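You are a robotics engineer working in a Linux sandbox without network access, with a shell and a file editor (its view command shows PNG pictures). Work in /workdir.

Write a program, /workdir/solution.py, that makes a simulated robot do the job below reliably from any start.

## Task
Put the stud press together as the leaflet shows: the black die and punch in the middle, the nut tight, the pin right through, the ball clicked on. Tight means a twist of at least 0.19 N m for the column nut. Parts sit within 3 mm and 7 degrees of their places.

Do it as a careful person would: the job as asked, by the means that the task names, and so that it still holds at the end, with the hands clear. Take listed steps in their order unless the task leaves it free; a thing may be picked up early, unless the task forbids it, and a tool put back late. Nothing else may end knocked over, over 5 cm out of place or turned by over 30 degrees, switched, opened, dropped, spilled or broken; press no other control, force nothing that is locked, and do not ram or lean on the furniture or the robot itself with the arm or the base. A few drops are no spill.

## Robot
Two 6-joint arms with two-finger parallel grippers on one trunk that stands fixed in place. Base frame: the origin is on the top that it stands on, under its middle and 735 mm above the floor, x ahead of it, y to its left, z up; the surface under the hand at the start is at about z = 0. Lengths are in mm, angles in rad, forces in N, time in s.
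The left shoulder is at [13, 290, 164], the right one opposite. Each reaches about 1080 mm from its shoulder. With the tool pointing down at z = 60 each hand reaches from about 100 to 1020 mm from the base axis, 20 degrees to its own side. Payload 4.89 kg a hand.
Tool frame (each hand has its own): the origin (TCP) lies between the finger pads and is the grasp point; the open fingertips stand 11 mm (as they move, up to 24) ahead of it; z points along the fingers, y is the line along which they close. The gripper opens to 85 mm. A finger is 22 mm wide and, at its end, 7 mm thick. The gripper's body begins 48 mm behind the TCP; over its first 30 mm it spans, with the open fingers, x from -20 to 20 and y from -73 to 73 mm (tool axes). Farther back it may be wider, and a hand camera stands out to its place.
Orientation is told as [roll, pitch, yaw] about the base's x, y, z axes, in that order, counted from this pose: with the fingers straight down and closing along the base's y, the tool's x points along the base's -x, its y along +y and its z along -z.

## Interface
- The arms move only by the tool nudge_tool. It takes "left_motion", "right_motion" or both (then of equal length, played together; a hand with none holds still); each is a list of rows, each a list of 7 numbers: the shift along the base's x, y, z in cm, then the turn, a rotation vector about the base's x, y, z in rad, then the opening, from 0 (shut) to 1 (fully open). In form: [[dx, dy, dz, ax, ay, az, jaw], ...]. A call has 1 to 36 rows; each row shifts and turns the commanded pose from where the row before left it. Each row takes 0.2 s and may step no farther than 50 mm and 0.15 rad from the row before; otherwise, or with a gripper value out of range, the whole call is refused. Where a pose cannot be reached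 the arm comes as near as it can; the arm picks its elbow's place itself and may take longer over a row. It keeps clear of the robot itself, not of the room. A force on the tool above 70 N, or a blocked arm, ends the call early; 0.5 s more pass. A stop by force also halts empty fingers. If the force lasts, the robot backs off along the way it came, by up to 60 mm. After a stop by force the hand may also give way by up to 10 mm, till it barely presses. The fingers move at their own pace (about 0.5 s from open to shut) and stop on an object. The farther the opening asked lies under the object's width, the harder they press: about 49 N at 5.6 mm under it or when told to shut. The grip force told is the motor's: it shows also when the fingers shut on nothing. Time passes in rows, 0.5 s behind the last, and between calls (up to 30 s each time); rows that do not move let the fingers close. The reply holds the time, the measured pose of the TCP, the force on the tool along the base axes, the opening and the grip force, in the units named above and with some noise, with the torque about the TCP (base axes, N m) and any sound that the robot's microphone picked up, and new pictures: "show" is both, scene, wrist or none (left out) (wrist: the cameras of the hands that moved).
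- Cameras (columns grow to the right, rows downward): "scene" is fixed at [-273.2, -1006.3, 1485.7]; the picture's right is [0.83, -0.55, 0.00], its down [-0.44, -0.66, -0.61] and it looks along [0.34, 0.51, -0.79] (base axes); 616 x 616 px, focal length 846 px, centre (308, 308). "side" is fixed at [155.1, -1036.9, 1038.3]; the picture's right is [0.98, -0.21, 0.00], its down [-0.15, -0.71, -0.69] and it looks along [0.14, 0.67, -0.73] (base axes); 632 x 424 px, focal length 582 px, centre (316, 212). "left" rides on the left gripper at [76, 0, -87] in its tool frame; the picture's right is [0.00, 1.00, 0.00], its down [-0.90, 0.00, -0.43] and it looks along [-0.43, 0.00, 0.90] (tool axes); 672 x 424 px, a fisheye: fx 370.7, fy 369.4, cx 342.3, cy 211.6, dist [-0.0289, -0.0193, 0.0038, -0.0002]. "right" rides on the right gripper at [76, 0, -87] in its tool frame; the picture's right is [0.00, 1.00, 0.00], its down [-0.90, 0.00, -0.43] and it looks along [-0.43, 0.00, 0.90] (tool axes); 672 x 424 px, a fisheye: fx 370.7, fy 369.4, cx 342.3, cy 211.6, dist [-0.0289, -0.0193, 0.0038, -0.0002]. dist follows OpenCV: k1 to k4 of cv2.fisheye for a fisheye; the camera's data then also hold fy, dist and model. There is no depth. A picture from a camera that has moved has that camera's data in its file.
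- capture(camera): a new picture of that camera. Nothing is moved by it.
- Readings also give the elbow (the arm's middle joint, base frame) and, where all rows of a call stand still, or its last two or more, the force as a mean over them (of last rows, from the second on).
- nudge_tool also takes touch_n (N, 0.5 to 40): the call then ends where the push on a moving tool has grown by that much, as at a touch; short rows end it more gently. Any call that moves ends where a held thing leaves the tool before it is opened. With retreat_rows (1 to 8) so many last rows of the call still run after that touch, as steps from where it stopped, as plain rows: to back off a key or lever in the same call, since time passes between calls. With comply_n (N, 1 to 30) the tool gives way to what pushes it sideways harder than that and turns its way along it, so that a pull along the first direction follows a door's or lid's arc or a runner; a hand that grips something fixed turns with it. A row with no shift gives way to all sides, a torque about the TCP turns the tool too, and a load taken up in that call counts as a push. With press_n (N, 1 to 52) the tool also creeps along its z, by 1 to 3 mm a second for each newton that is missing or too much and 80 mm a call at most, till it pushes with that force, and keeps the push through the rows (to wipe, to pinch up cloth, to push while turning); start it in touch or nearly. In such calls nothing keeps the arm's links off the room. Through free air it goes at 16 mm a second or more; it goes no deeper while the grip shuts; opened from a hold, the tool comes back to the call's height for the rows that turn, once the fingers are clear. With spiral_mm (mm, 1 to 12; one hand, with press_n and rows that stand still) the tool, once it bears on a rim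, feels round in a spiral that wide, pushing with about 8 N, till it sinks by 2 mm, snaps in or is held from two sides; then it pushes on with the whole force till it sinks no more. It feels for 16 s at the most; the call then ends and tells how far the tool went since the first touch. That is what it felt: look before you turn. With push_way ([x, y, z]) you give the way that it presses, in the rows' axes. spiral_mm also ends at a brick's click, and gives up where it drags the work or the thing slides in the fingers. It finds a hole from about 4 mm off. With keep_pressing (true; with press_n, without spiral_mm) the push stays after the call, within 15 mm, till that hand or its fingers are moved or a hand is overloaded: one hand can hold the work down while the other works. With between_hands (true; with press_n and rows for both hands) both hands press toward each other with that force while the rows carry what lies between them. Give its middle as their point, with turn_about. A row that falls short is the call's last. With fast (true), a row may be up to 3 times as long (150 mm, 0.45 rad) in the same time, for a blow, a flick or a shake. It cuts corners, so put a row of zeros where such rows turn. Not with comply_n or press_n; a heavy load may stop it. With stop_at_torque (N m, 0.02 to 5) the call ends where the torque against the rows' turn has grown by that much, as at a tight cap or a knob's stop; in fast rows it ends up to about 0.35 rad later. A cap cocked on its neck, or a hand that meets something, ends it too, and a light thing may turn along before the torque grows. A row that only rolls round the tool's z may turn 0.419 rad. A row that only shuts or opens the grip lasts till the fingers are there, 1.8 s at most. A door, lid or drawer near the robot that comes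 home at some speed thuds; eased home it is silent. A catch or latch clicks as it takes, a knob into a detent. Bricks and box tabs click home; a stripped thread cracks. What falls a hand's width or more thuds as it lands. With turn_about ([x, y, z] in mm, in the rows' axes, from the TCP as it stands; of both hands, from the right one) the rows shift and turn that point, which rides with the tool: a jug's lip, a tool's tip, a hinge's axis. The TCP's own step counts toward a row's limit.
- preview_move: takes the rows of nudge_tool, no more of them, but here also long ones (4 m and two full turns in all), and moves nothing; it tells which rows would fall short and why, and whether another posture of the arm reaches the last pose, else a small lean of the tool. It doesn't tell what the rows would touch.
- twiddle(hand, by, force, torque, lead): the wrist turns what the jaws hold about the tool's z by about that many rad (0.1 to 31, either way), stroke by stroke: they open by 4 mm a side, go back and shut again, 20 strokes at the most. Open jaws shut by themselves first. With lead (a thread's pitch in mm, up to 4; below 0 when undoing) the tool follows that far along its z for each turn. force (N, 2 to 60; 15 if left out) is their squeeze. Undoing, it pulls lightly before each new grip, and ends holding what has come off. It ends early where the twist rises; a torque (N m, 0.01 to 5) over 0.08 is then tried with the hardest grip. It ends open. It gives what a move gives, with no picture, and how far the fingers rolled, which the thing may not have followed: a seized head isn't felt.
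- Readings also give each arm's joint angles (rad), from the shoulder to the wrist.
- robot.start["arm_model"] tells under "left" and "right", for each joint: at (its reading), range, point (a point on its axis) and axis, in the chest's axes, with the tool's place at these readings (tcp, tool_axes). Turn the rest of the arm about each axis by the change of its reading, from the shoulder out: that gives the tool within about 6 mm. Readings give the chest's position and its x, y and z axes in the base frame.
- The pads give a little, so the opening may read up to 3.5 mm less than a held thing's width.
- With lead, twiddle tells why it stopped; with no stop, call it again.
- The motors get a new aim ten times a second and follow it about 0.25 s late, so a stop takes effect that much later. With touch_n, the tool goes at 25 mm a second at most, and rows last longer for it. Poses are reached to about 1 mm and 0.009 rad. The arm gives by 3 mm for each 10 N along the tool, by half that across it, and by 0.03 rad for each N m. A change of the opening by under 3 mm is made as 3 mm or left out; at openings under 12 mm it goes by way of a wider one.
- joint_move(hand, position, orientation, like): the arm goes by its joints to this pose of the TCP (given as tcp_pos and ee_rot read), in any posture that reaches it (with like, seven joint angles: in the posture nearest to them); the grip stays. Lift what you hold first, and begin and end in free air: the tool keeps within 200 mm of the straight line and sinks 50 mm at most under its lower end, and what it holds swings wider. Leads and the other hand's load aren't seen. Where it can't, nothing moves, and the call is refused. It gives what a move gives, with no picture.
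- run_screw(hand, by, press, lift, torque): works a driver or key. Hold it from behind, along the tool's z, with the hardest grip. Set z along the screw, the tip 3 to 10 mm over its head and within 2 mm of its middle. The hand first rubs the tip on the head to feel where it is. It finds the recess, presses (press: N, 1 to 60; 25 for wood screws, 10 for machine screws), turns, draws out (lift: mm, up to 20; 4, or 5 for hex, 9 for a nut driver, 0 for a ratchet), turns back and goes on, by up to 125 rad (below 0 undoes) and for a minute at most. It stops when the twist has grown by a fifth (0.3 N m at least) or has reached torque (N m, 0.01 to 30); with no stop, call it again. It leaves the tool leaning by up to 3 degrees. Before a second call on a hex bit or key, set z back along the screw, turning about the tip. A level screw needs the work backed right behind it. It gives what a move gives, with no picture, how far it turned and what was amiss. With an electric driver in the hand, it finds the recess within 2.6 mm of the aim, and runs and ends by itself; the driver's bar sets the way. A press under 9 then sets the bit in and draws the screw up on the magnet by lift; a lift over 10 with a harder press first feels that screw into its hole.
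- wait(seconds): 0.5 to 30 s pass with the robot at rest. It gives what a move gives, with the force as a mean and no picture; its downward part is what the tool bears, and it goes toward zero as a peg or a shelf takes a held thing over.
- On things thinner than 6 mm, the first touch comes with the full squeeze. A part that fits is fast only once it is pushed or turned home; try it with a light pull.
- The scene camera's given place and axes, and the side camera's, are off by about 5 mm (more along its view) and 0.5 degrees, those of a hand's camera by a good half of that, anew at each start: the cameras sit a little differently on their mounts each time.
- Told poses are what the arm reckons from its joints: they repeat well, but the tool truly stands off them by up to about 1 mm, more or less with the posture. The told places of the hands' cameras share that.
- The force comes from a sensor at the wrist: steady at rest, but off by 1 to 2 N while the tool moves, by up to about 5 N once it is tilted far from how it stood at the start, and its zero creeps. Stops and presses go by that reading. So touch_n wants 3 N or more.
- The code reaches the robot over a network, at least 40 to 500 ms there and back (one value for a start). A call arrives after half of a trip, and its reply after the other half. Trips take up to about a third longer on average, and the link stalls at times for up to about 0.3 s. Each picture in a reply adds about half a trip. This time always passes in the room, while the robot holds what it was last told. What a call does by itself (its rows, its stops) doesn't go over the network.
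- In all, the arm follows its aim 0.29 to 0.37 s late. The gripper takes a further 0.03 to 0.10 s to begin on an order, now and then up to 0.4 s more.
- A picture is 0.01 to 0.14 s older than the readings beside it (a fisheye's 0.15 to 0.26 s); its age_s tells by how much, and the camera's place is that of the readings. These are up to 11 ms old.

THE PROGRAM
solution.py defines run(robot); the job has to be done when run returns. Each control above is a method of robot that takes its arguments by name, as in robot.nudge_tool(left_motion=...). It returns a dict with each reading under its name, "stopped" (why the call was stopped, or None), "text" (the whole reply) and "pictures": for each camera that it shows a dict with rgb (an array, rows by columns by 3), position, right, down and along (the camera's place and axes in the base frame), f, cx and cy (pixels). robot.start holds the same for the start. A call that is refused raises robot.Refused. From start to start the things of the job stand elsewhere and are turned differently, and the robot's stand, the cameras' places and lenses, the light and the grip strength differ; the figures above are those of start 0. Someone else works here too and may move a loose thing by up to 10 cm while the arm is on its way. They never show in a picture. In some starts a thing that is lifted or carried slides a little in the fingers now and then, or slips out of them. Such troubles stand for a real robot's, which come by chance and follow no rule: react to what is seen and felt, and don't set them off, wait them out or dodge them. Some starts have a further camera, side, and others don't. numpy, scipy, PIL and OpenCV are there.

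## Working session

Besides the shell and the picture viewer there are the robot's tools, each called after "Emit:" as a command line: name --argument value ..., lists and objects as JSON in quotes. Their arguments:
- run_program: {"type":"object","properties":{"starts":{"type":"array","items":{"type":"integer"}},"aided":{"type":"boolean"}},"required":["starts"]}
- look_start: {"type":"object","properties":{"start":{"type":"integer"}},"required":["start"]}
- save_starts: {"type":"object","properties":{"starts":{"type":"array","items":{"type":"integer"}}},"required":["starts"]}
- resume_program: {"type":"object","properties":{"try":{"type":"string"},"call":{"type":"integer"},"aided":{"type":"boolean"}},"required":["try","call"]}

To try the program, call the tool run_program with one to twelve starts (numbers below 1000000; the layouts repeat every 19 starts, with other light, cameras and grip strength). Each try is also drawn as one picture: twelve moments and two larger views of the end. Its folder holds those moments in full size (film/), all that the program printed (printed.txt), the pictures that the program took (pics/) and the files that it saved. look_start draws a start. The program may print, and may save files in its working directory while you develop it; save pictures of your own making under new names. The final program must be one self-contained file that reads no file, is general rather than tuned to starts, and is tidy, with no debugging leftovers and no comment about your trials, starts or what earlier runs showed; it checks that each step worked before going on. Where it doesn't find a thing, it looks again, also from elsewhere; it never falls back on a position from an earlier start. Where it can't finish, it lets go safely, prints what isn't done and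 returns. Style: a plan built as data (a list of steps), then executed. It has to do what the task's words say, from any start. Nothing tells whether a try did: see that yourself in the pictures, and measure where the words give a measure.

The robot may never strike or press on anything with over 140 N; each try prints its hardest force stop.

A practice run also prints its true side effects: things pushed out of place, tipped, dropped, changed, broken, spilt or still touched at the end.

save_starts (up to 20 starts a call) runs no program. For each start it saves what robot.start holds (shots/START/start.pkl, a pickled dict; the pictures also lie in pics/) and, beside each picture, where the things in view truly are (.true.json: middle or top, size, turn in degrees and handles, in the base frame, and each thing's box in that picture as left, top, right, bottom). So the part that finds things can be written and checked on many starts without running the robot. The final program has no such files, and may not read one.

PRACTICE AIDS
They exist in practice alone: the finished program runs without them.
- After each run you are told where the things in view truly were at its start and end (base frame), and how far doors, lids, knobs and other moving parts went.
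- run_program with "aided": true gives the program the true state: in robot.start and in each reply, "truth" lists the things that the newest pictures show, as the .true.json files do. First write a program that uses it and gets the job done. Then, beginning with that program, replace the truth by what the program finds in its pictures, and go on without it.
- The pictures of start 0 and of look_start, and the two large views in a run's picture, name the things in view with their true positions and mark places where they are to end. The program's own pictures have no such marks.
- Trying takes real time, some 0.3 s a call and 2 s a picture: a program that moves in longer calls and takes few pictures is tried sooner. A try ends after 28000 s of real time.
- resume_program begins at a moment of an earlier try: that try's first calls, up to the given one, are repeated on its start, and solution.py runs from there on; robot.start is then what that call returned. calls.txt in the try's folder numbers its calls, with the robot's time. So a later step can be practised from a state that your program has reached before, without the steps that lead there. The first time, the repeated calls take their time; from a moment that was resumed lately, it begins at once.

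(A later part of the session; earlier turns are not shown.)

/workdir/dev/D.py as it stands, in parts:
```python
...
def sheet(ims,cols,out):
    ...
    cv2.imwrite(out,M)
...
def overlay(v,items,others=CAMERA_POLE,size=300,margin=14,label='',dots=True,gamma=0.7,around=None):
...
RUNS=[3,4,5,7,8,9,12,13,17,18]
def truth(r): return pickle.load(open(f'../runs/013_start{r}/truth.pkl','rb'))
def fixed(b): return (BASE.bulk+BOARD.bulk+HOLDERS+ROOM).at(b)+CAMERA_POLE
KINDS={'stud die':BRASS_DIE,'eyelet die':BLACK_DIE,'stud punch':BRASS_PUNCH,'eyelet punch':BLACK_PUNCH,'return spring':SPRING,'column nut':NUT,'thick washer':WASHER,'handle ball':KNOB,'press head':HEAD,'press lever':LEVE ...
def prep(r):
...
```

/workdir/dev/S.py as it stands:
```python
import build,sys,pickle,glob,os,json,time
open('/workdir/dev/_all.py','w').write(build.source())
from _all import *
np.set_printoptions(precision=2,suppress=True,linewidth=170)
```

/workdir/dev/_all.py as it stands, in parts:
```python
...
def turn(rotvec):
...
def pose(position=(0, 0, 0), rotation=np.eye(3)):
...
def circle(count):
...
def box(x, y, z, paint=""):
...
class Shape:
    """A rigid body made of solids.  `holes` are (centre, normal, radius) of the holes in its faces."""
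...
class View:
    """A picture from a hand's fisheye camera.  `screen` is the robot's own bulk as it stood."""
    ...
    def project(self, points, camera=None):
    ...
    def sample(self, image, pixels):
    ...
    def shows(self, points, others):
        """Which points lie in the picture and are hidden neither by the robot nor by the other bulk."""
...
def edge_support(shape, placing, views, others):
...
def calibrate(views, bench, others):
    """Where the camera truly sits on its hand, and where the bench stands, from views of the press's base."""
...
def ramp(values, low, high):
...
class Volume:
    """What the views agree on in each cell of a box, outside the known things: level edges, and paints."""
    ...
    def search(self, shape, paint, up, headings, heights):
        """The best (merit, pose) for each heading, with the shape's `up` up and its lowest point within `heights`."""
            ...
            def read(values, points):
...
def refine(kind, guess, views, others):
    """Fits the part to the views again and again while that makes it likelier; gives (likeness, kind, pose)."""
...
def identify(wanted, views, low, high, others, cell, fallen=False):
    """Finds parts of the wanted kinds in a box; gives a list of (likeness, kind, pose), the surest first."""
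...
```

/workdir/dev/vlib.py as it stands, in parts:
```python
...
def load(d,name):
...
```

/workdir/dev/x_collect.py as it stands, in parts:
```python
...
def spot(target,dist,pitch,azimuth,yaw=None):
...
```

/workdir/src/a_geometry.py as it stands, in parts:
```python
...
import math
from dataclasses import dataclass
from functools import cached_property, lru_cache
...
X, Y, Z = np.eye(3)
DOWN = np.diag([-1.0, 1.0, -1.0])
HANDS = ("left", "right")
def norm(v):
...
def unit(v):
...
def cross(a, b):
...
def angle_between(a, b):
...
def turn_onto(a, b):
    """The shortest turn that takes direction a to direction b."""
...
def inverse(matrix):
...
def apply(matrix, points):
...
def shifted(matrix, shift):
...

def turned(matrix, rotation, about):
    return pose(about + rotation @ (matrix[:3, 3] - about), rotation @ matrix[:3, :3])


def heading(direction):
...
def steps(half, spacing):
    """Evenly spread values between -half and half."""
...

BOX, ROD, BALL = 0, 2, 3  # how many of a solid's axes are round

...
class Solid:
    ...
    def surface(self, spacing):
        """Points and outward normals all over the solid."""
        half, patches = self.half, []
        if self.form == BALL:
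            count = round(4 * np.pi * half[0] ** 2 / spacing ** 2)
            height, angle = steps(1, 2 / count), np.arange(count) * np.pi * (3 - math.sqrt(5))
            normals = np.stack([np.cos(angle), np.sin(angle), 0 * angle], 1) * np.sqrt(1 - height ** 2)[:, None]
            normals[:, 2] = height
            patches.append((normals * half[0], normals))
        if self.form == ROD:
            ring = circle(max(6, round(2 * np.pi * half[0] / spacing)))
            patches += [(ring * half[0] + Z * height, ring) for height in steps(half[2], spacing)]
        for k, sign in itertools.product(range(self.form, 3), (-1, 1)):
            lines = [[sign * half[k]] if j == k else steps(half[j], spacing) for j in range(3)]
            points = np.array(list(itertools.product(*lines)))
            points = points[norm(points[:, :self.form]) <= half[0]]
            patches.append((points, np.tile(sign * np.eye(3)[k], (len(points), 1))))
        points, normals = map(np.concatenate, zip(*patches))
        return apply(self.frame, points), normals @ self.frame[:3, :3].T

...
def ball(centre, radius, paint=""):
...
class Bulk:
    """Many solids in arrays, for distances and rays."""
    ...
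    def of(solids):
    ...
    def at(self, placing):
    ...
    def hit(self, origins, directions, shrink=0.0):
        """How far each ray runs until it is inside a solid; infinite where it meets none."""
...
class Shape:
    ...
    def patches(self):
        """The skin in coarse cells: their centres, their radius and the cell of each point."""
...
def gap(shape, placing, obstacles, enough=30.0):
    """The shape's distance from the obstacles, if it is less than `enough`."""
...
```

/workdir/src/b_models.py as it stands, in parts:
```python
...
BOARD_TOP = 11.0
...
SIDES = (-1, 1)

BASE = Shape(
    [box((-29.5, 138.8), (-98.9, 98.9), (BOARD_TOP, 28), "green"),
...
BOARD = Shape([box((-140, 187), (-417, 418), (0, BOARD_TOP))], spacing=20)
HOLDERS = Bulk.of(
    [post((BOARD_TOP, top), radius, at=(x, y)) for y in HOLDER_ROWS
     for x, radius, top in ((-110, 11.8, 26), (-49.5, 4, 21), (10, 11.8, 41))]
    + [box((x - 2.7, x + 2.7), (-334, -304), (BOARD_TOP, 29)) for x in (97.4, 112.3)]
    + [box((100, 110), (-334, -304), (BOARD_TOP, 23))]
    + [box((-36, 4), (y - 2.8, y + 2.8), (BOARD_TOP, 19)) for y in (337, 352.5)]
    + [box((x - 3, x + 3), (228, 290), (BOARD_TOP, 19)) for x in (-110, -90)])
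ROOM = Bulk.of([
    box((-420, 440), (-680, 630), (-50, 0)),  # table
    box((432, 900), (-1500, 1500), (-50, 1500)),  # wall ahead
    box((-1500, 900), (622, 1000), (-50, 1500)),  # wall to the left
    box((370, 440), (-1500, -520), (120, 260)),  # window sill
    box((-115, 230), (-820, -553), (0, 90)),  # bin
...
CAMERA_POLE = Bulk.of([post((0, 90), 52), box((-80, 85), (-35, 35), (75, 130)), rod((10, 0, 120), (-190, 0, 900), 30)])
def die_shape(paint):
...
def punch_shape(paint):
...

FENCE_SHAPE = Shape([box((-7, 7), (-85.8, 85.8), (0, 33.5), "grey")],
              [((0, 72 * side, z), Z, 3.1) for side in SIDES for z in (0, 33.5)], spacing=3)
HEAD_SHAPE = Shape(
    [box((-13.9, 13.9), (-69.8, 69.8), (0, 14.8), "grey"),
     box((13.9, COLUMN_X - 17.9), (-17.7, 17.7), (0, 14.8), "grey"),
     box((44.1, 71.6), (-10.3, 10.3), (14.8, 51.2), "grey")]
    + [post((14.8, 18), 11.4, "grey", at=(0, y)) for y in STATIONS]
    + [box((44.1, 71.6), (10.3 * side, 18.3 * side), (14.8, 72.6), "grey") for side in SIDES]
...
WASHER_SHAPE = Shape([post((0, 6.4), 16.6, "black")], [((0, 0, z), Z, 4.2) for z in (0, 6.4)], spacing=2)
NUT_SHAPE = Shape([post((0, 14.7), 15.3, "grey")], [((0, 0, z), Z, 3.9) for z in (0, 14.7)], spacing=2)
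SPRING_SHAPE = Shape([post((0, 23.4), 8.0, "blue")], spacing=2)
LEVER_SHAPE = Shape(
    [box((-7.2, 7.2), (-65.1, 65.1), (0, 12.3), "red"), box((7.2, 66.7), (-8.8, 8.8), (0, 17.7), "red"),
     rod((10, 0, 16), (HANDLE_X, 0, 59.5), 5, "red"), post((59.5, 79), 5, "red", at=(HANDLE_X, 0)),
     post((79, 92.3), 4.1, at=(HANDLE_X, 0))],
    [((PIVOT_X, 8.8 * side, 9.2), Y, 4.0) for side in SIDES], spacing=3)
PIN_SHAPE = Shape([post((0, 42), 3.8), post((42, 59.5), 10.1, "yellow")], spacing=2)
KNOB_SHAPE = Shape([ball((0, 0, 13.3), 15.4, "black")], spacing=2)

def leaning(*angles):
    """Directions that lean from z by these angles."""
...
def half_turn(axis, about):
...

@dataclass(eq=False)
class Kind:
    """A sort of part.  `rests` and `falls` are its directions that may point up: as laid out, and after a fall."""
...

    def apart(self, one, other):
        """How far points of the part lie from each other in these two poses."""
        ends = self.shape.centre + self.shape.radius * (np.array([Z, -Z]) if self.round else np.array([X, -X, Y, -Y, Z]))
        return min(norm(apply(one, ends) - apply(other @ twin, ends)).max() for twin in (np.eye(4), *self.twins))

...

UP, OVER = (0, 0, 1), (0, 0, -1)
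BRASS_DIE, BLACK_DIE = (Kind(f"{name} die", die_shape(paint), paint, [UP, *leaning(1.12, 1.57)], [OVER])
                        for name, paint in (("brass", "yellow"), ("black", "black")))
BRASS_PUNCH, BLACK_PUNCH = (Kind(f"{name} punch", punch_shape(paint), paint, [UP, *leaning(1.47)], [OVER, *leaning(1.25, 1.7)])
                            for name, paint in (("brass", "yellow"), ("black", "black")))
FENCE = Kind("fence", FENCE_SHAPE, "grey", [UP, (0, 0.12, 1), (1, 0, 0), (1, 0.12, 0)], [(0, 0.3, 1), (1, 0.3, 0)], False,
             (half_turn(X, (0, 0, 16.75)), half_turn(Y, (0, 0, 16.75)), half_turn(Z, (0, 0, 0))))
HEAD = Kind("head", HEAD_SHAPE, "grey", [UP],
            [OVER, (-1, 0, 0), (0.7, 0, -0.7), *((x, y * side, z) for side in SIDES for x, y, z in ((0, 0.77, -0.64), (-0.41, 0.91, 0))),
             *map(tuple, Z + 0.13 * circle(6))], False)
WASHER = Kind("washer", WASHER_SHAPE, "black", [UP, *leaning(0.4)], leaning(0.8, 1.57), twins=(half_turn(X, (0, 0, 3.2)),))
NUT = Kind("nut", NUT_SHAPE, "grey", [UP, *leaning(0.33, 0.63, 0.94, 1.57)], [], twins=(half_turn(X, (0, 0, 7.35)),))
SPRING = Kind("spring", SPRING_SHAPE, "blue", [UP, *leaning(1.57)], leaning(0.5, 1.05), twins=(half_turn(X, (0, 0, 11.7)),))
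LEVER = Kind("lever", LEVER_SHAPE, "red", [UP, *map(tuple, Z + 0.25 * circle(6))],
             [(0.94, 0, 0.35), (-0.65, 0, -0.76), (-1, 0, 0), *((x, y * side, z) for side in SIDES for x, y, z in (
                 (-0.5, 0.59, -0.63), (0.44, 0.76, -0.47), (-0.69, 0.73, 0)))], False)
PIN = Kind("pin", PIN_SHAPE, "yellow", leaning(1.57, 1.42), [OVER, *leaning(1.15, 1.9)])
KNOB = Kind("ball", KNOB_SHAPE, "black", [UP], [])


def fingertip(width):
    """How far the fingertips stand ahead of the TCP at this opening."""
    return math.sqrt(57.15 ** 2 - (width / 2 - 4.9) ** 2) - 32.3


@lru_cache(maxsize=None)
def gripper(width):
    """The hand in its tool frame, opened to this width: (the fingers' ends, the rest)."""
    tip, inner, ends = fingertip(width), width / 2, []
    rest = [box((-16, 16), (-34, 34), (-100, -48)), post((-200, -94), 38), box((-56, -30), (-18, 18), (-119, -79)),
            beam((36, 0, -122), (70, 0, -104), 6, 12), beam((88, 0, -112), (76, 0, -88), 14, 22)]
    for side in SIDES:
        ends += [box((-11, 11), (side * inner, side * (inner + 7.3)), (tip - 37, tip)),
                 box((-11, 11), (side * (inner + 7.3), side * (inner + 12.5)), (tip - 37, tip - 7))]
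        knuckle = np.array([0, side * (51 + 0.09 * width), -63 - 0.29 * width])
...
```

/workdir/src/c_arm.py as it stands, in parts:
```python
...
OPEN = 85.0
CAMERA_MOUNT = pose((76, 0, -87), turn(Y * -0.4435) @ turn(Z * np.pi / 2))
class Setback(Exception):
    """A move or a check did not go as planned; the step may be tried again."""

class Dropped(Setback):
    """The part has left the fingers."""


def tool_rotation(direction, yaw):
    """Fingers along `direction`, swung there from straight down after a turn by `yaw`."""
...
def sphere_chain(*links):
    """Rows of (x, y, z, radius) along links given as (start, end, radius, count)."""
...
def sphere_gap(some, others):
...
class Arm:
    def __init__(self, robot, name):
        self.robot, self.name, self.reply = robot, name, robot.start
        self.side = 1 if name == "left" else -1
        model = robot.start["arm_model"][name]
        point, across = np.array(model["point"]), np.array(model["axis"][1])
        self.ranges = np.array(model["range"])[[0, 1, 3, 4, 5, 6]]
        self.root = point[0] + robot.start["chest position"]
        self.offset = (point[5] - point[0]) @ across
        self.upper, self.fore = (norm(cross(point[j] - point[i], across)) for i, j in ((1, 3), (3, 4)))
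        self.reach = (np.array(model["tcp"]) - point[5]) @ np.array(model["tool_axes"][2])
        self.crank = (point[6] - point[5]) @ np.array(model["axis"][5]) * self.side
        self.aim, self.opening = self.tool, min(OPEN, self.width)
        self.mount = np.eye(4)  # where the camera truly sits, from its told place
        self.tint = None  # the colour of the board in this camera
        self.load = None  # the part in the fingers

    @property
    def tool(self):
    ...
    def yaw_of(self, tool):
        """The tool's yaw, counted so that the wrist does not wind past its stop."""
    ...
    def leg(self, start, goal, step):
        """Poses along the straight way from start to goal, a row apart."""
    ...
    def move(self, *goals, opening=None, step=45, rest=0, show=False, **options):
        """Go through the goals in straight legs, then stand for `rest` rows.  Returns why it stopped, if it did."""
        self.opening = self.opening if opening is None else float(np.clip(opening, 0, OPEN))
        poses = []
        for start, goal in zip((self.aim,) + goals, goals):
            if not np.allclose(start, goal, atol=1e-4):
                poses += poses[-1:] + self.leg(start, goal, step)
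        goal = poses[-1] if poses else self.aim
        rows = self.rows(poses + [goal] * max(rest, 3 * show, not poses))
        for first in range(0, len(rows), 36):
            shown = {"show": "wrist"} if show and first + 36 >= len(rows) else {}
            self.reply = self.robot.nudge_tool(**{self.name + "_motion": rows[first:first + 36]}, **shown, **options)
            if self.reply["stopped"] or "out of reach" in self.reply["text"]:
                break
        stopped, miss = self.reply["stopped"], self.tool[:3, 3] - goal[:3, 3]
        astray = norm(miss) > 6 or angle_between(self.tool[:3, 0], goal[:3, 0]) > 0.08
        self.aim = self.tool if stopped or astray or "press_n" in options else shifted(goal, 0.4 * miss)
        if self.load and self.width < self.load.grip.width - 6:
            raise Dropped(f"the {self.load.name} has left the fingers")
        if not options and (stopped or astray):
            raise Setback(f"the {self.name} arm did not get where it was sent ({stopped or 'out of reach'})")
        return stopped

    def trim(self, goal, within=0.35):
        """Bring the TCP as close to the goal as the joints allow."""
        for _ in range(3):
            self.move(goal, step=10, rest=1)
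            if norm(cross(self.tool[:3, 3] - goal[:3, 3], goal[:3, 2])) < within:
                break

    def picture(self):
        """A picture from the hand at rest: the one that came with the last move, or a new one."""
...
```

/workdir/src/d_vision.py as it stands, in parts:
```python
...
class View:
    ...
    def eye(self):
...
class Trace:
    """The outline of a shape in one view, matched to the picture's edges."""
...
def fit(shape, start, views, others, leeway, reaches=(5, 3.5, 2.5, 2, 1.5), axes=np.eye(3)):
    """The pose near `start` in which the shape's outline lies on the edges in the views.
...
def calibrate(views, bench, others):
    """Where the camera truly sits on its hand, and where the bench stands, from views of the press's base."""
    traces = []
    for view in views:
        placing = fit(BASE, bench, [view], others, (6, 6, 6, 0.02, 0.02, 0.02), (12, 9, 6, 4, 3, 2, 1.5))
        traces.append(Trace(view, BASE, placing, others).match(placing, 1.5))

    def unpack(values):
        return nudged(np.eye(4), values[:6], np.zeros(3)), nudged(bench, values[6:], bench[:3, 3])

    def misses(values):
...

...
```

View /workdir/tmp/a.png

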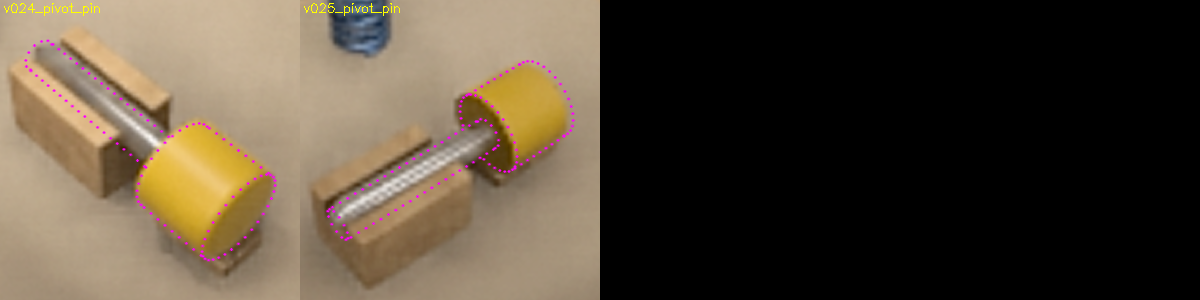

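```bash
cd /workdir && python3 - <<'E'
p='src/b_models.py'; s=open(p).read()
s=s.replace('''    + [box((100, 110), (-334, -304), (BOARD_TOP, 23))]
''','''    + [box((100, 110), (-334, -304), (BOARD_TOP, 23)), box((98, 112), (-360, -351), (BOARD_TOP, 16.5))]
''')
a=s.index('@dataclass(eq=False)\nclass Kind'); b=s.index('    def apart(')
s=s[:a]+'''def pinches(across, width, *centres):
    """Places where the fingers can take a part, as (middle, closing direction, width)."""
    return [(np.array(centre, float), across, width) for centre in centres]


def girths(width, *heights):
    return pinches(X, width, *(Z * height for height in heights))


@dataclass(eq=False)
class Kind:
    """A sort of part.  `rests` and `falls` are its directions that may point up: as laid out, and after a fall."""
    name: str
    shape: Shape
    paint: str
    rests: list
    falls: list
    pinches: list  # the best first
    round: bool = True  # it is the same however it is turned about its z
    twins: tuple = ()  # other turns that leave it the same

    @cached_property
    def symmetries(self):
        spins = np.arange(0, 2 * np.pi, np.pi / 12) if self.round else [0]
        return np.array([twin @ pose(rotation=turn(Z * spin)) for twin in (np.eye(4), *self.twins) for spin in spins])

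'''+s[b:]
a=s.index('UP, OVER ='); b=s.index('def fingertip')
s=s[:a]+'''UP, OVER = (0, 0, 1), (0, 0, -1)
BASE = Kind("base", BASE_SHAPE, "green", [UP], [], [], False)
BRASS_DIE, BLACK_DIE = (
    Kind(f"{name} die", die_shape(paint), paint, [UP, *leaning(1.12, 1.57)], [OVER], girths(21.2, 20, 22.5) + girths(8, 5))
    for name, paint in (("brass", "yellow"), ("black", "black")))
BRASS_PUNCH, BLACK_PUNCH = (
    Kind(f"{name} punch", punch_shape(paint), paint, [UP, *leaning(1.47)], [OVER, *leaning(1.25, 1.7)],
         girths(19, 57, 60) + girths(8.2, 30))
    for name, paint in (("brass", "yellow"), ("black", "black")))
FENCE = Kind(
    "fence", FENCE_SHAPE, "grey", [UP, (0, 0.12, 1), (1, 0, 0), (1, 0.12, 0)], [(0, 0.3, 1), (1, 0.3, 0)],
    pinches(X, 14, (0, 0, 22), (0, 26, 22)) + pinches(Z, 33.5, (0, 32, 16.75)), False,
    (half_turn(X, (0, 0, 16.75)), half_turn(Y, (0, 0, 16.75)), half_turn(Z, (0, 0, 0))))
HEAD = Kind(
    "head", HEAD_SHAPE, "grey", [UP],
    [OVER, (-1, 0, 0), (0.7, 0, -0.7), *map(tuple, Z + 0.13 * circle(6)),
     *((x, y * side, z) for side in SIDES for x, y, z in ((0, 0.77, -0.64), (-0.41, 0.91, 0)))],
    pinches(Y, 36.6, (58, 0, 56), (58, 0, 14)), False)
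WASHER = Kind("washer", WASHER_SHAPE, "black", [UP, *leaning(0.4)], leaning(0.8, 1.57), girths(33.2, 3.2),
              twins=(half_turn(X, (0, 0, 3.2)),))
NUT = Kind("nut", NUT_SHAPE, "grey", [UP, *leaning(0.33, 0.63, 0.94, 1.57)], [],
           girths(30, 8) + pinches(Z, 14.7, (9, 0, 7.35)), twins=(half_turn(X, (0, 0, 7.35)),))
SPRING = Kind("spring", SPRING_SHAPE, "blue", [UP, *leaning(1.57)], leaning(0.5, 1.05), girths(16, 15, 19),
              twins=(half_turn(X, (0, 0, 11.7)),))
LEVER = Kind(
    "lever", LEVER_SHAPE, "red", [UP, *map(tuple, Z + 0.25 * circle(6))],
    [(0.94, 0, 0.35), (-0.65, 0, -0.76), (-1, 0, 0),
     *((x, y * side, z) for side in SIDES for x, y, z in ((-0.5, 0.59, -0.63), (0.44, 0.76, -0.47), (-0.69, 0.73, 0)))],
    pinches(Y, 17.6, (25, 0, 10), (52, 0, 9)) + pinches(X, 14.4, (0, 32, 6), (0, -32, 6)), False)
PIN = Kind("pin", PIN_SHAPE, "yellow", leaning(1.57, 1.42), [OVER, *leaning(1.15, 1.9)], girths(20.2, 52) + girths(7.6, 22))
KNOB = Kind("ball", KNOB_SHAPE, "black", [UP], [], girths(30.8, 13.3))


'''+s[b:]
s=s.replace('BASE = Shape(','BASE_SHAPE = Shape(')
s=s.replace('''FENCE_SHAPE = Shape([box((-7, 7), (-85.8, 85.8), (0, 33.5), "grey")],
              [((0''','''FENCE_SHAPE = Shape([box((-7, 7), (-85.8, 85.8), (0, 33.5), "grey")],
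                    [((0''')
open(p,'w').write(s)
p='src/d_vision.py'; s=open(p).read()
s=s.replace('fit(BASE,','fit(BASE_SHAPE,').replace('Trace(view, BASE,','Trace(view, BASE_SHAPE,')
open(p,'w').write(s)
p='dev/D.py'; s=open(p).read()
s=s.replace('BASE.bulk','BASE_SHAPE.bulk')
open(p,'w').write(s)
E
cd dev && cat > t15.py <<'E'
from D import *
ims=[]
for r in RUNS:
    vs,b,F=prep(r); T=truth(r); t=[t for t in T if 'ball' in t['name']][0]; c=np.array(t['centre'])
    m=[v for v in vs if 'ball' in v.name]
    f=identify([KNOB],m,c*[1,1,0]-[50,50,0],c*[1,1,0]+[50,50,60],F,1.5)[0]
    ims+=[overlay(v,[(KNOB.shape,f[2])],F,150,4,f'{r} t{t["tilt"]:.0f}',dots=False,gamma=0.45) for v in m]
sheet(ims,8,'../tmp/a.png')
E
python3 t15.py
```

```text
(no output)
```

View /workdir/tmp/a.png

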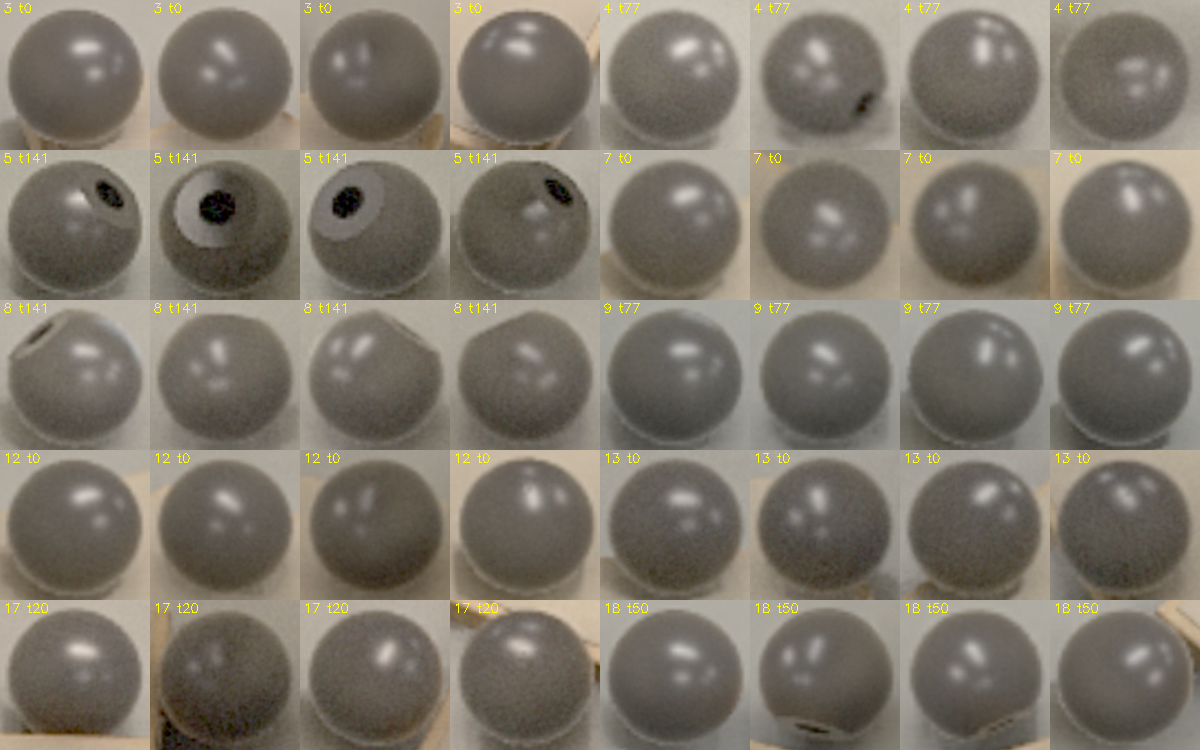

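```bash
cd /workdir && python3 - <<'E'
p='src/c_arm.py'; s=open(p).read()
s=s.replace('''        self.load = None  # the part in the fingers
''','''        self.load = None  # the part in the fingers
        self.heard = []
''')
s=s.replace('''            if self.reply["stopped"] or "out of reach" in self.reply["text"]:
''','''            self.heard.append(self.reply.get("heard") or "")
            if self.reply["stopped"] or "out of reach" in self.reply["text"]:
''')
s=s.replace('''        if self.load and self.width < self.load.grip.width - 6:
            raise Dropped(f"the {self.load.name} has left the fingers")
''','''        if self.load and self.width < 0.7 * self.load.grip.width - 1:
            self.load.lost = True
            raise Dropped(f"the {self.unload().kind.name} has left the fingers")
''')
s=s.replace('''    def trim(self, goal, within=0.35):''','''    def unload(self):
        """Count the held part as standing where it now is."""
        part, self.load = self.load, None
        part.pose, part.grip = self.tool @ part.grip.hold, None
        return part

    def trim(self, goal, within=0.35):''')
open(p,'w').write(s)
p='src/a_geometry.py'; s=open(p).read()
s=s.replace('''def turned(matrix, rotation, about):''','''def backed(tool, distance):
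    return shifted(tool, -distance * tool[:3, 2])


def turned(matrix, rotation, about):''')
s=s.replace('''BOX, ROD, BALL = 0, 2, 3''','''def sphere(count):
    """Evenly spread directions."""
    height, angle = steps(1, 2 / count), np.arange(count) * np.pi * (3 - math.sqrt(5))
    return np.stack([np.cos(angle) * np.sqrt(1 - height ** 2), np.sin(angle) * np.sqrt(1 - height ** 2), height], 1)


BOX, ROD, BALL = 0, 2, 3''')
a=s.index('            count = round(4 * np.pi * half[0] ** 2'); b=s.index('            patches.append((normals * half[0], normals))')
s=s[:a]+'            normals = sphere(round(4 * np.pi * half[0] ** 2 / spacing ** 2))\n'+s[b:]
open(p,'w').write(s)
E
cat > src/f_cell.py <<'E'
# ---------------------------------------------------------------- moving about

UNKNOWN = Bulk.of([box((150, 900), (-900, 900), (-50, 200))])  # what is kept clear of until the bench is found
LOOSE_PARTS = Bulk.of([box((-200, 380), (-540, 600), (0, 100))])  # and until the parts are found
MEETING_PLACES = np.array(list(itertools.product((340, 440), (0, -170, 170), (170, 250, 340))), float)


@dataclass(eq=False)
class Part:
    kind: Kind
    pose: np.ndarray  # where it was last known to be
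    grip: "Grip" = None  # while it is in the fingers
    lost: bool = False
    fitted: bool = False
    setbacks: int = 0

    @property
    def middle(self):
        return apply(self.pose, self.kind.shape.centre)

    @property
    def bulk(self):
        return self.kind.shape.bulk.at(self.pose)


def ball_bulk(spheres):
    count = len(spheres)
    return Bulk(spheres[:, None, :3], np.tile(np.eye(3), (count, 1, 1)), np.tile(spheres[:, None, 3:], 3),
                np.zeros((count, 1, 3), bool))


def hand_bulk(opening):
    ends, rest = gripper(round(min(opening, OPEN)))
    return ends.bulk + rest.bulk


def hand_gap(opening, tool, obstacles, enough=30.0):
    return min(gap(shape, tool, obstacles, enough) for shape in gripper(round(opening)))


def looking(eye, target, yaw):
    """The tool's pose in which its camera stands at `eye` and has `target` a little clear of the fingers."""
    rotation = tool_rotation(unit(target - eye), yaw) @ turn(Y * 0.32)
    return pose(eye - rotation @ CAMERA_MOUNT[:3, 3], rotation)


class Cell:
    """The two arms, and what is known of the things around them."""

    def __init__(self, robot):
        self.robot, self.arms = robot, [Arm(robot, name) for name in HANDS]
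        self.bench, self.parts, self.surveyed = None, [], False

    def other(self, arm):
        return self.arms[arm is self.arms[0]]

    def arms_for(self, point):
        """The arms, the one that is better placed for this point first."""
        return sorted(self.arms, key=lambda arm: abs(norm((point - arm.root)[:2]) - 300))

    def things(self, *but):
        """All that is known to stand about, other than the robot and the parts named."""
        if self.bench is None:
            return CAMERA_POLE
        standing = [part.bulk for part in self.parts if not (part.grip or part.lost or part in but)]
        return sum(standing, (BOARD.bulk + HOLDERS + ROOM).at(self.bench) + CAMERA_POLE)

    def obstacles(self):
        if self.surveyed:
            return self.things()
        return self.things() + (UNKNOWN if self.bench is None else LOOSE_PARTS.at(self.bench))

    @staticmethod
    def body(arm):
        """The arm as it stands, with its hand."""
        return ball_bulk(arm.posture(arm.tool, -1).links) + hand_bulk(arm.width).at(arm.tool)

    def stance(self, arm, tool, obstacles, spare=0.08):
        """The arm's posture at this pose if its links are clear of the obstacles and of each other."""
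        posture = arm.posture(tool, spare)
        if posture is None:
            return None
        pairs = ((posture.hand, posture.trunk, 36), (posture.wrist, posture.trunk, 29), (posture.hand, posture.forearm[:-2], 5),
                 (posture.spheres, self.other(arm).column, 36))
        if any(sphere_gap(some, others) < least + 100 * spare for some, others, least in pairs):
            return None
        links = posture.links[8:]
        return posture if (obstacles.distance(links[:, :3]) - links[:, 3]).min() > 9 + 100 * spare else None

    @staticmethod
    def clearance(arm, tool, obstacles):
        """How near the hand and its load come to the obstacles."""
        if arm.load:
            return min(hand_gap(arm.load.grip.width, tool, obstacles), gap(arm.load.kind.shape, tool @ arm.load.grip.hold, obstacles))
        return hand_gap(arm.opening, tool, obstacles)

    def route(self, arm, goal, obstacles):
        """The lowest clear way to the goal, as (waypoints, postures on the way); None if there is none."""
        start, margin = arm.aim, 18
        first, last = (min(margin, self.clearance(arm, tool, obstacles) - 1.5) for tool in (start, goal))
        ways = [([goal], [min(first, last) if norm(goal[:3, 3] - start[:3, 3]) < 40 else margin])]
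        for outward, height in itertools.product((0, 480, 600), np.arange(min(start[2, 3], goal[2, 3]), 440, 35)):
            up, over = (shifted(tool, Z * max(0, height - tool[2, 3])) for tool in (start, goal))
            if outward:
                legs = arm.leg(up, over, 60)
                middle = legs[len(legs) // 2]
                radial = (middle[:3, 3] - arm.root) * [1, 1, 0]
                ways.append(([up, shifted(middle, unit(radial) * outward - radial), over, goal], [first, margin, margin, last]))
            else:
                ways.append(([up, over, goal], [first, margin, last]))
        for way, margins in ways:
            checks = [(tool, margin) for a, b, margin in zip([start] + way, way, margins) for tool in arm.leg(a, b, 20)]
            postures = []
            for k in sorted(range(len(checks)), key=lambda k: k % 8):
                tool, margin = checks[k]
                postures.append(self.stance(arm, tool, obstacles, 0.03))
                if postures[-1] is None or self.clearance(arm, tool, obstacles) < margin:
                    break
            else:
                return way, postures
        return None

    def park(self, arm, spheres):
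        """Move this arm to a resting place that is clear of the spheres."""
        obstacles = self.obstacles() + self.body(self.other(arm))
        for swing, reach in ((0.3, 400), (0.15, 400), (0, 380), (0.6, 380), (1.0, 380), (1.6, 380), (2.2, 380)):
            if self.bench is None and swing > 0:
                continue
            rotation = turn(Z * swing * arm.side)
            place = pose(arm.root + rotation @ [reach, arm.offset, 190], rotation @ DOWN)
            posture = self.stance(arm, place, obstacles)
            if posture and sphere_gap(posture.spheres, spheres) > 45 and (found := self.route(arm, place, obstacles)):
                arm.move(*found[0])
                return
        raise Setback(f"the {arm.name} arm is in the way")

    def travel(self, arm, goal, then=(), show=False):
        """Go to the goal by a clear way; the other arm also makes room for the poses that are to follow."""
        found, other = self.route(arm, goal, self.obstacles()), self.other(arm)
        if found is None:
            raise Setback(f"no clear way for the {arm.name} arm")
        spheres = np.concatenate([posture.spheres for posture in found[1] + [arm.posture(tool, -1) for tool in then]])
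        if sphere_gap(other.posture(other.aim, -1).spheres, spheres) < 45:
            self.park(other, spheres)
        arm.move(*found[0], show=show)

    def meetings(self, arm, offsets):
        """Yields poses for this arm, each with the one of the `offsets` from it that the other hand can then take."""
        other, things = self.other(arm), self.things()
        rotations = np.array([tool_rotation(way, yaw) for way in sphere(110) if way[2] < 0.2 for yaw in steps(np.pi, np.pi / 6)])
        ways = rotations[:, None, :, 2], np.einsum("aij,bj->abi", rotations, np.array(offsets)[:, :3, 2])
        costs = sum(np.arccos(-way[..., 2].clip(-1, 1)) ** 2 + 0.8 * hand.side * way[..., 1] + 9 * (way[..., 2] > 0.2)
                    for hand, way in zip((arm, other), ways))
        costs = costs[..., None] + MEETING_PLACES[:, 2] / 300 + abs(MEETING_PLACES[:, 1]) / 1000

        @lru_cache(maxsize=None)
        def own(rotation, place):
            tool = pose(MEETING_PLACES[place], rotations[rotation])
            posture = self.stance(arm, tool, things)
            return tool, posture if posture and self.clearance(arm, tool, things) > 25 else None

        for rotation, offset, place in zip(*np.unravel_index(np.argsort(costs, axis=None)[:8000], costs.shape)):
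            tool, posture = own(rotation, place)
            for approach in (tool @ offsets[offset], backed(tool @ offsets[offset], 110)):
                partner = posture and self.stance(other, approach, things)
                if not partner or min(sphere_gap(partner.links, posture.spheres), sphere_gap(partner.hand, posture.links),
                                      self.clearance(other, approach, things)) < 25:
                    break
            else:
                yield tool, offsets[offset]

    def meet(self, arm, offsets, standoff=0.0):
        """Bring the other hand to one of the `offsets` from this one, less the standoff, and take a picture."""
        other = self.other(arm)
        for tool, offset in itertools.islice(self.meetings(arm, offsets), 0, 60, 6):
            if self.route(arm, tool, self.things()):
                self.travel(arm, tool)
                obstacles = self.things() + self.body(arm) + arm.load.kind.shape.bulk.at(tool @ arm.load.grip.hold)
                if found := self.route(other, backed(tool @ offset, 110), obstacles):
                    other.move(*found[0], backed(tool @ offset, standoff), show=True)
                    return offset
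        raise Setback("the hands find no place to meet")

    def view(self, arm):
        screen = self.body(self.other(arm)) + ball_bulk(arm.posture(arm.tool, -1).trunk) + hand_bulk(arm.width).at(arm.tool)
        if self.bench is not None:
            screen += ROOM[1:].at(self.bench)
        return View(arm.picture(), arm, screen + CAMERA_POLE)

    def look(self, arm, target, spots):
        """A view of the target from the first of the spots, given as (eye, yaw), that the hand can get to."""
        obstacles = self.obstacles()
        tools = (looking(eye, target, yaw) for eye, yaw in spots)
        clear = (tool for tool in tools if self.stance(arm, tool, obstacles) and self.clearance(arm, tool, obstacles) > 25)
        for tool in itertools.islice(clear, 5):
            try:
                self.travel(arm, tool, show=True)
                return self.view(arm)
            except Setback:
                continue
        return None

    def look_closely(self, target, size, earlier, things, pitch=0.7):
        """A slanting view of the target from near by, from another side than the earlier views."""
        for arm in self.arms_for(target):
            spots, outward = [], heading(target - arm.root)
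            for distance, slant, swing in itertools.product((165, 200, 250, 320), (pitch, 0.6 * pitch), steps(2.7, 0.3)):
                sight = turn(Z * (outward + swing)) @ [math.sin(slant), 0, -math.cos(slant)]
                eye = target - (distance + size) * sight
                alike = sum(max(0, 0.85 - angle_between(sight, target - view.eye)) for view in earlier)
                hidden = things.hit(target[None] - 12 * sight, -sight[None], -4)[0] < distance
                cost = distance / 100 + 2 * (pitch - slant) + 0.25 * abs(swing) + 4 * alike + 2 * hidden
                spots.append((cost + 0.15 * abs(outward + swing - arm.yaw_of(arm.aim)), eye, outward + swing))
            if view := self.look(arm, target, [spot[1:] for spot in sorted(spots, key=lambda spot: spot[0])]):
                return view
        raise Setback("no hand can get a close look")
E
python3 - <<'E'
p='/workdir/src/c_arm.py'; s=open(p).read()
s=s.replace('''    @cached_property
    def spheres(self):
        return np.concatenate([self.trunk, self.forearm, self.wrist, self.hand])
''','''    @cached_property
    def links(self):
        return np.concatenate([self.trunk, self.forearm, self.wrist])

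    @cached_property
    def spheres(self):
        return np.concatenate([self.links, self.hand])
''')
s=s.replace('''        self.offset = (point[5]''','''        self.column = sphere_chain((self.root - Z * 140, self.root, 68, 4))
        self.offset = (point[5]''')
open(p,'w').write(s)
E
cat > src/g_scene.py <<'E'
# ---------------------------------------------------------------- knowing where things are

SURVEY_SPOTS = ((-70, -120, 130), (20, 30, 130), (130, 170, 130), (130, 170, 370), (20, 30, 370), (-70, -120, 370))
SURVEY_DODGES = ((0, 0, 0), (40, 0, 0), (0, 50, 0), (40, 50, 0), (0, 0, -1.2), (0, 0, 1.2), (80, 50, 0), (120, 50, 0))
SURVEY_BOX = ((-280, -545, 0), (370, 590, 100))
SURE = 0.45  # the likeness from which a find is trusted


def find_base(cell):
    """The rough pose of the press's base, from the first two views that show it."""
    views = []
    for arm, (eye_y, target_y) in itertools.product(cell.arms, ((0, 0), (150, 30), (-130, -60), (300, 200))):
        eyes = [np.array([x, eye_y * arm.side, 400.0]) for x in (260, 320)]
        if view := cell.look(arm, np.array([400.0, target_y * arm.side, 0]), [(eye, 0) for eye in eyes]):
            arm.tint = np.median(view.rgb[60:260, 140:540].reshape(-1, 3), 0)
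            views = views[-2:] + [view]
        if len(views) > 1:
            volume = Volume(views, (120, -350, 0), np.array([600, 350, 100]), 4, ["green"], CAMERA_POLE)
            guesses = volume.search(BASE_SHAPE, "green", UP, steps(1, 0.05), (10, 12))
            merit, guess = max(guesses, key=lambda guess: guess[0], default=(0, None))
            if merit > 0.8:
                return fit(BASE_SHAPE, shifted(guess, -Z * guess[2, 3]), views, CAMERA_POLE, (6, 6, 0, 0, 0, 0.05), (10, 7, 5, 3))
    raise Setback("the base of the press is nowhere to be seen")


def get_bearings(cell):
    """Find the bench, and from it each camera's true place and the board's colour in it."""
    base = Part(BASE, find_base(cell), fitted=True)
    cell.parts, cell.bench = [base], base.pose
    for arm in cell.arms:
        target, views = apply(cell.bench, (45, 0, 40)), []
        for distance, pitch, swing in ((380, 0.15, 0), (250, 0.55, -1.3), (240, 0.7, 0), (250, 0.55, 1.3)):
            sight = turn(Z * swing * arm.side) @ [math.sin(pitch), 0, -math.cos(pitch)]
            views.append(cell.look(arm, target, [(target - (distance + more) * sight, swing * arm.side) for more in (0, 40, 80)]))
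        views = [view for view in views if view]
        if len(views) < 2:
            raise Setback(f"the {arm.name} camera cannot get a view of the press")
        arm.mount, base.pose, miss = calibrate(views, cell.bench, cell.things(base))
        if miss > 1.5:
            raise Setback(f"the {arm.name} camera's views of the press do not agree")
        cell.bench = base.pose
        board = apply(cell.bench, list(itertools.product(range(-130, 180, 15), range(-400, 400, 15), [BOARD_TOP])))
        arm.tint = np.median(np.concatenate([view.sample(view.rgb, view.project(board[view.shows(board, cell.things())]))
                                             for view in views]), 0)


def survey(cell, kit, height=390, fallen=False):
    """Look over the whole table for those parts of the kit whose places are not known."""
    views = []
    for arm, (eye_x, target_x, y) in itertools.product(cell.arms, SURVEY_SPOTS):
        spots = [(apply(cell.bench, (eye_x + ahead, (y - inward) * arm.side, height)), yaw * arm.side)
                 for ahead, inward, yaw in SURVEY_DODGES]
        views.append(cell.look(arm, apply(cell.bench, (target_x, 1.05 * y * arm.side, 0)), spots))
    views, corners = [view for view in views if view], apply(cell.bench, SURVEY_BOX)
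    for least, rivals in ((SURE + 0.1, 1), (0.15, 1 + fallen)):
        missing = list((Counter(kit) - Counter(part.kind for part in cell.parts)).elements())
        if missing:
            finds = identify(missing * rivals, views, *corners, cell.things(), 2.5, fallen)
            cell.parts += [Part(kind, placing) for score, kind, placing in finds if score > least]
    cell.surveyed = True


def settled(kind, placing, others):
    """The pose with the noise taken out of it: level if it nearly is, and resting on what it nearly touches."""
    middle, up = apply(placing, kind.shape.centre), placing[:3, 2] * np.sign(placing[2, 2])
    if angle_between(up, Z) * kind.shape.radius < 1.7:
        placing = turned(placing, turn_onto(up, Z), middle)
    lift = np.arange(-2.5, 2.6, 0.25)
    gaps = np.array([kind.gaps(shifted(placing, Z * height), others).min() for height in lift])
    return shifted(placing, Z * lift[gaps > 0][0]) if gaps[0] < 0 < gaps[-1] else placing


def examine(cell, part):
    """Find the part's pose anew from near by, and those of its neighbours.  Gives the views; none if it is not there."""
    kind, target, views = part.kind, part.middle, []
    top = target[2] + kind.shape.radius + 30
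    if part.lost:
        target = target - Z * (cell.things().hit(target[None], -Z[None])[0] - 12)
    for reach in (110, 130, 130) if part.lost else (35, 120, 120):
        for _ in range(1 if views else 2):
            views.append(cell.look_closely(target, 0.8 * kind.shape.radius + 50 * part.lost, views, cell.things(part)))
        for other in cell.parts:
            if not (other is part or other.fitted or other.lost) and other.bulk.distance(target[None])[0] < kind.shape.radius + 90:
                score, _, placing = refine(other.kind, other.pose, views, cell.things(other))
                other.pose = placing if score > SURE else other.pose
        span, level = (kind.shape.radius + reach) * np.array([1, 1, 0]), target * [1, 1, 0]
        finds = identify([kind], views[-3:], level - span, level + span + Z * max(top, 80), cell.things(part),
                         1.5 if span[0] < 85 else 2, fallen=reach > 100 or part.setbacks > 0)
        if finds and finds[0][0] > SURE:
            part.pose, part.lost = settled(kind, finds[0][2], cell.things(part)), False
            return views if norm((part.middle - target)[:2]) < 30 else examine(cell, part)
    return []


def hole_in_ball(views, centres, others, expected):
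    """The direction of the ball's hole and True; or, if no view shows it, its likeliest direction and False."""
    ways, merit, seen = sphere(3000), np.zeros(3000), np.zeros(3000)
    first = unit(cross(ways, [0.6, 0.8, 0]))
    ring = circle(8)[:, :1, None] * first + circle(8)[:, 1:2, None] * cross(ways, first)
    for view, centre in zip(views, centres):
        mouths = centre + KNOB_FLAT * ways
        facing = ramp((unit(view.eye - mouths) * ways).sum(1), 0.15, 0.6) * view.shows(mouths, others)
        inside, around = (np.log(view.sample(view.soft, view.project(mouths + radius * ring)).mean(-1) + 6.0) for radius in (2.3, 6.3))
        merit += facing * (np.sort(around, 0)[1] - inside.mean(0) - 0.12)
        seen = np.maximum(seen, facing)
    if merit.max() > 0.12:
        near = ways @ ways[merit.argmax()] > 0.95
        return unit(np.maximum(merit - 0.6 * merit.max(), 0) * near @ ways), True
    odds = (1 - seen) ** 2 * np.exp(2 * ways @ expected)
    return ways[::10][(ramp(ways[::10] @ ways.T, 0.3, 0.9) @ odds).argmax()], False


def with_hole(placing, direction):
    """The ball's pose, turned so that its hole points this way."""
    return turned(placing, turn_onto(-placing[:3, 2], direction), apply(placing, Z * KNOB_FLAT))


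def examine_ball(cell, part, views):
    """Go round the lying ball until its hole is seen, or as much of it as can be."""
    centre, others = apply(part.pose, Z * KNOB_FLAT), cell.things(part)
    while True:
        direction, found = hole_in_ball(views, [centre] * len(views), others, -Z)
        if found or len(views) > 4:
            part.pose = with_hole(part.pose, direction)
            return
        views.append(cell.look_closely(centre, 10, views, others, pitch=1.0))


def seek(cell, kind, kit, seat):
    """A loose part of this kind, freshly seen from near by."""
    def awkwardness(part):
        return norm(part.pose[:3, 3] - seat[:3, 3]) > 25, part.setbacks, round(1 - abs(part.pose[2, 2]), 1), cell.parts.index(part)

    for height in (None, 330, 280, 400):
        if height:
            survey(cell, kit, height, fallen=True)
        for part in sorted((part for part in cell.parts if part.kind is kind and not part.fitted), key=awkwardness):
            if views := examine(cell, part):
                if kind is KNOB and norm(part.pose[:3, 3] - seat[:3, 3]) > 25:
                    examine_ball(cell, part, views)
                return part
            cell.parts.remove(part)
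    raise Missing(f"the {kind.name} is nowhere to be seen")


def measure_hold(cell, arm, view):
    """Find how the part truly sits in the fingers, which fix only its place along their closing line."""
    part, tool, others = arm.load, arm.tool, cell.things()
    shape, fall = part.kind.shape, unit(-Z + tool[2, 1] * tool[:3, 1])
    leeway = (2, 0.2, 2.5, 0.003, 0.06 * (part.kind is not KNOB), 0.003)
    finds = []
    for slide, swing in ((0, 0), (4, 0), (8, 0), (-4, 0), (1, 0.2), (1, -0.2)):
        start = shifted(turned(tool @ part.grip.hold, turn(swing * tool[:3, 1]), tool[:3, 3] + 16 * tool[:3, 2]), slide * fall)
        placing = fit(shape, start, [view], others, leeway, (9, 6, 4, 2.5, 2, 1.5), tool[:3, :3])
        finds.append((edge_support(shape, placing, [view], others) - 0.004 * abs(slide) - 0.15 * abs(swing), placing))
    support, placing = max(finds, key=lambda find: find[0])
    if support > 0.25:
        part.grip = replace(part.grip, hold=inverse(tool) @ placing)


def drift(cell, view, part, hidden=None):
    """The small move that takes a fitted part from its known pose to where this view shows it."""
    others = cell.things(part) if hidden is None else cell.things(part) + hidden
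    placing = fit(part.kind.shape, part.pose, [view], others, (1.5, 1.5, 0.5, 0.001, 0.001, 0.008), (6, 4, 3, 2, 1.5))
    return placing @ inverse(part.pose)
E
sed -i 's/^from dataclasses import dataclass$/from collections import Counter\nfrom dataclasses import dataclass, replace/' src/a_geometry.py
python3 - <<'E'
p='/workdir/src/b_models.py'; s=open(p).read()
s=s.replace('KNOB_SHAPE = Shape([ball((0, 0, 13.3), 15.4','KNOB_FLAT = 13.3  # from the ball\'s centre to the flat round its hole\nKNOB_SHAPE = Shape([ball((0, 0, KNOB_FLAT), 15.4').replace('girths(30.8, 13.3)','girths(30.8, KNOB_FLAT)')
open(p,'w').write(s)
p='/workdir/src/c_arm.py'; s=open(p).read()
s=s.replace('''class Dropped(Setback):
    """The part has left the fingers."""
''','''class Missing(Exception):
    """A part cannot be found at all."""
''').replace('raise Dropped(','raise Setback(')
open(p,'w').write(s)
E
cd dev && cat > t16.py <<'E'
from D import *
for r in RUNS:
    vs,b,F=prep(r); T=truth(r); t=[t for t in T if 'ball' in t['name']][0]; c=np.array(t['centre'])
    m=[v for v in vs if 'ball' in v.name]
    f=identify([KNOB],m[:2],c*[1,1,0]-[50,50,0],c*[1,1,0]+[50,50,60],F,1.5)[0]; cc=apply(f[2],Z*KNOB_FLAT); t0=time.time()
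    print(r,t['tilt'],[(round(math.degrees(angle_between(d,-Z))),round(math.degrees(heading(d))),ok) for d,ok in (hole_in_ball(m[:n],[cc]*n,F,-Z) for n in (1,2,3,4))],round(time.time()-t0,2))
E
python3 t16.py
```

```text
3 0 [(1, 0, False), (1, 0, False), (1, 0, False), (1, 0, False)] 0.07
4 77 [(7, -65, False), (80, -73, True), (80, -73, True), (80, -73, True)] 0.06
5 141 [(141, -92, True), (140, -86, True), (140, -84, True), (141, -85, True)] 0.05
7 0 [(7, -65, False), (7, -65, False), (1, 0, False), (1, 0, False)] 0.06
8 141 [(142, 80, True), (142, 80, True), (142, 80, True), (142, 80, True)] 0.05
9 77 [(1, 0, False), (1, 0, False), (1, 0, False), (1, 0, False)] 0.07
12 0 [(1, 0, False), (1, 0, False), (1, 0, False), (1, 0, False)] 0.06
13 0 [(1, 0, False), (1, 0, False), (1, 0, False), (1, 0, False)] 0.06
17 20 [(1, 0, False), (1, 0, False), (1, 0, False), (1, 0, False)] 0.06
18 50 [(1, 0, False), (1, 0, False), (1, 0, False), (1, 0, False)] 0.06
```

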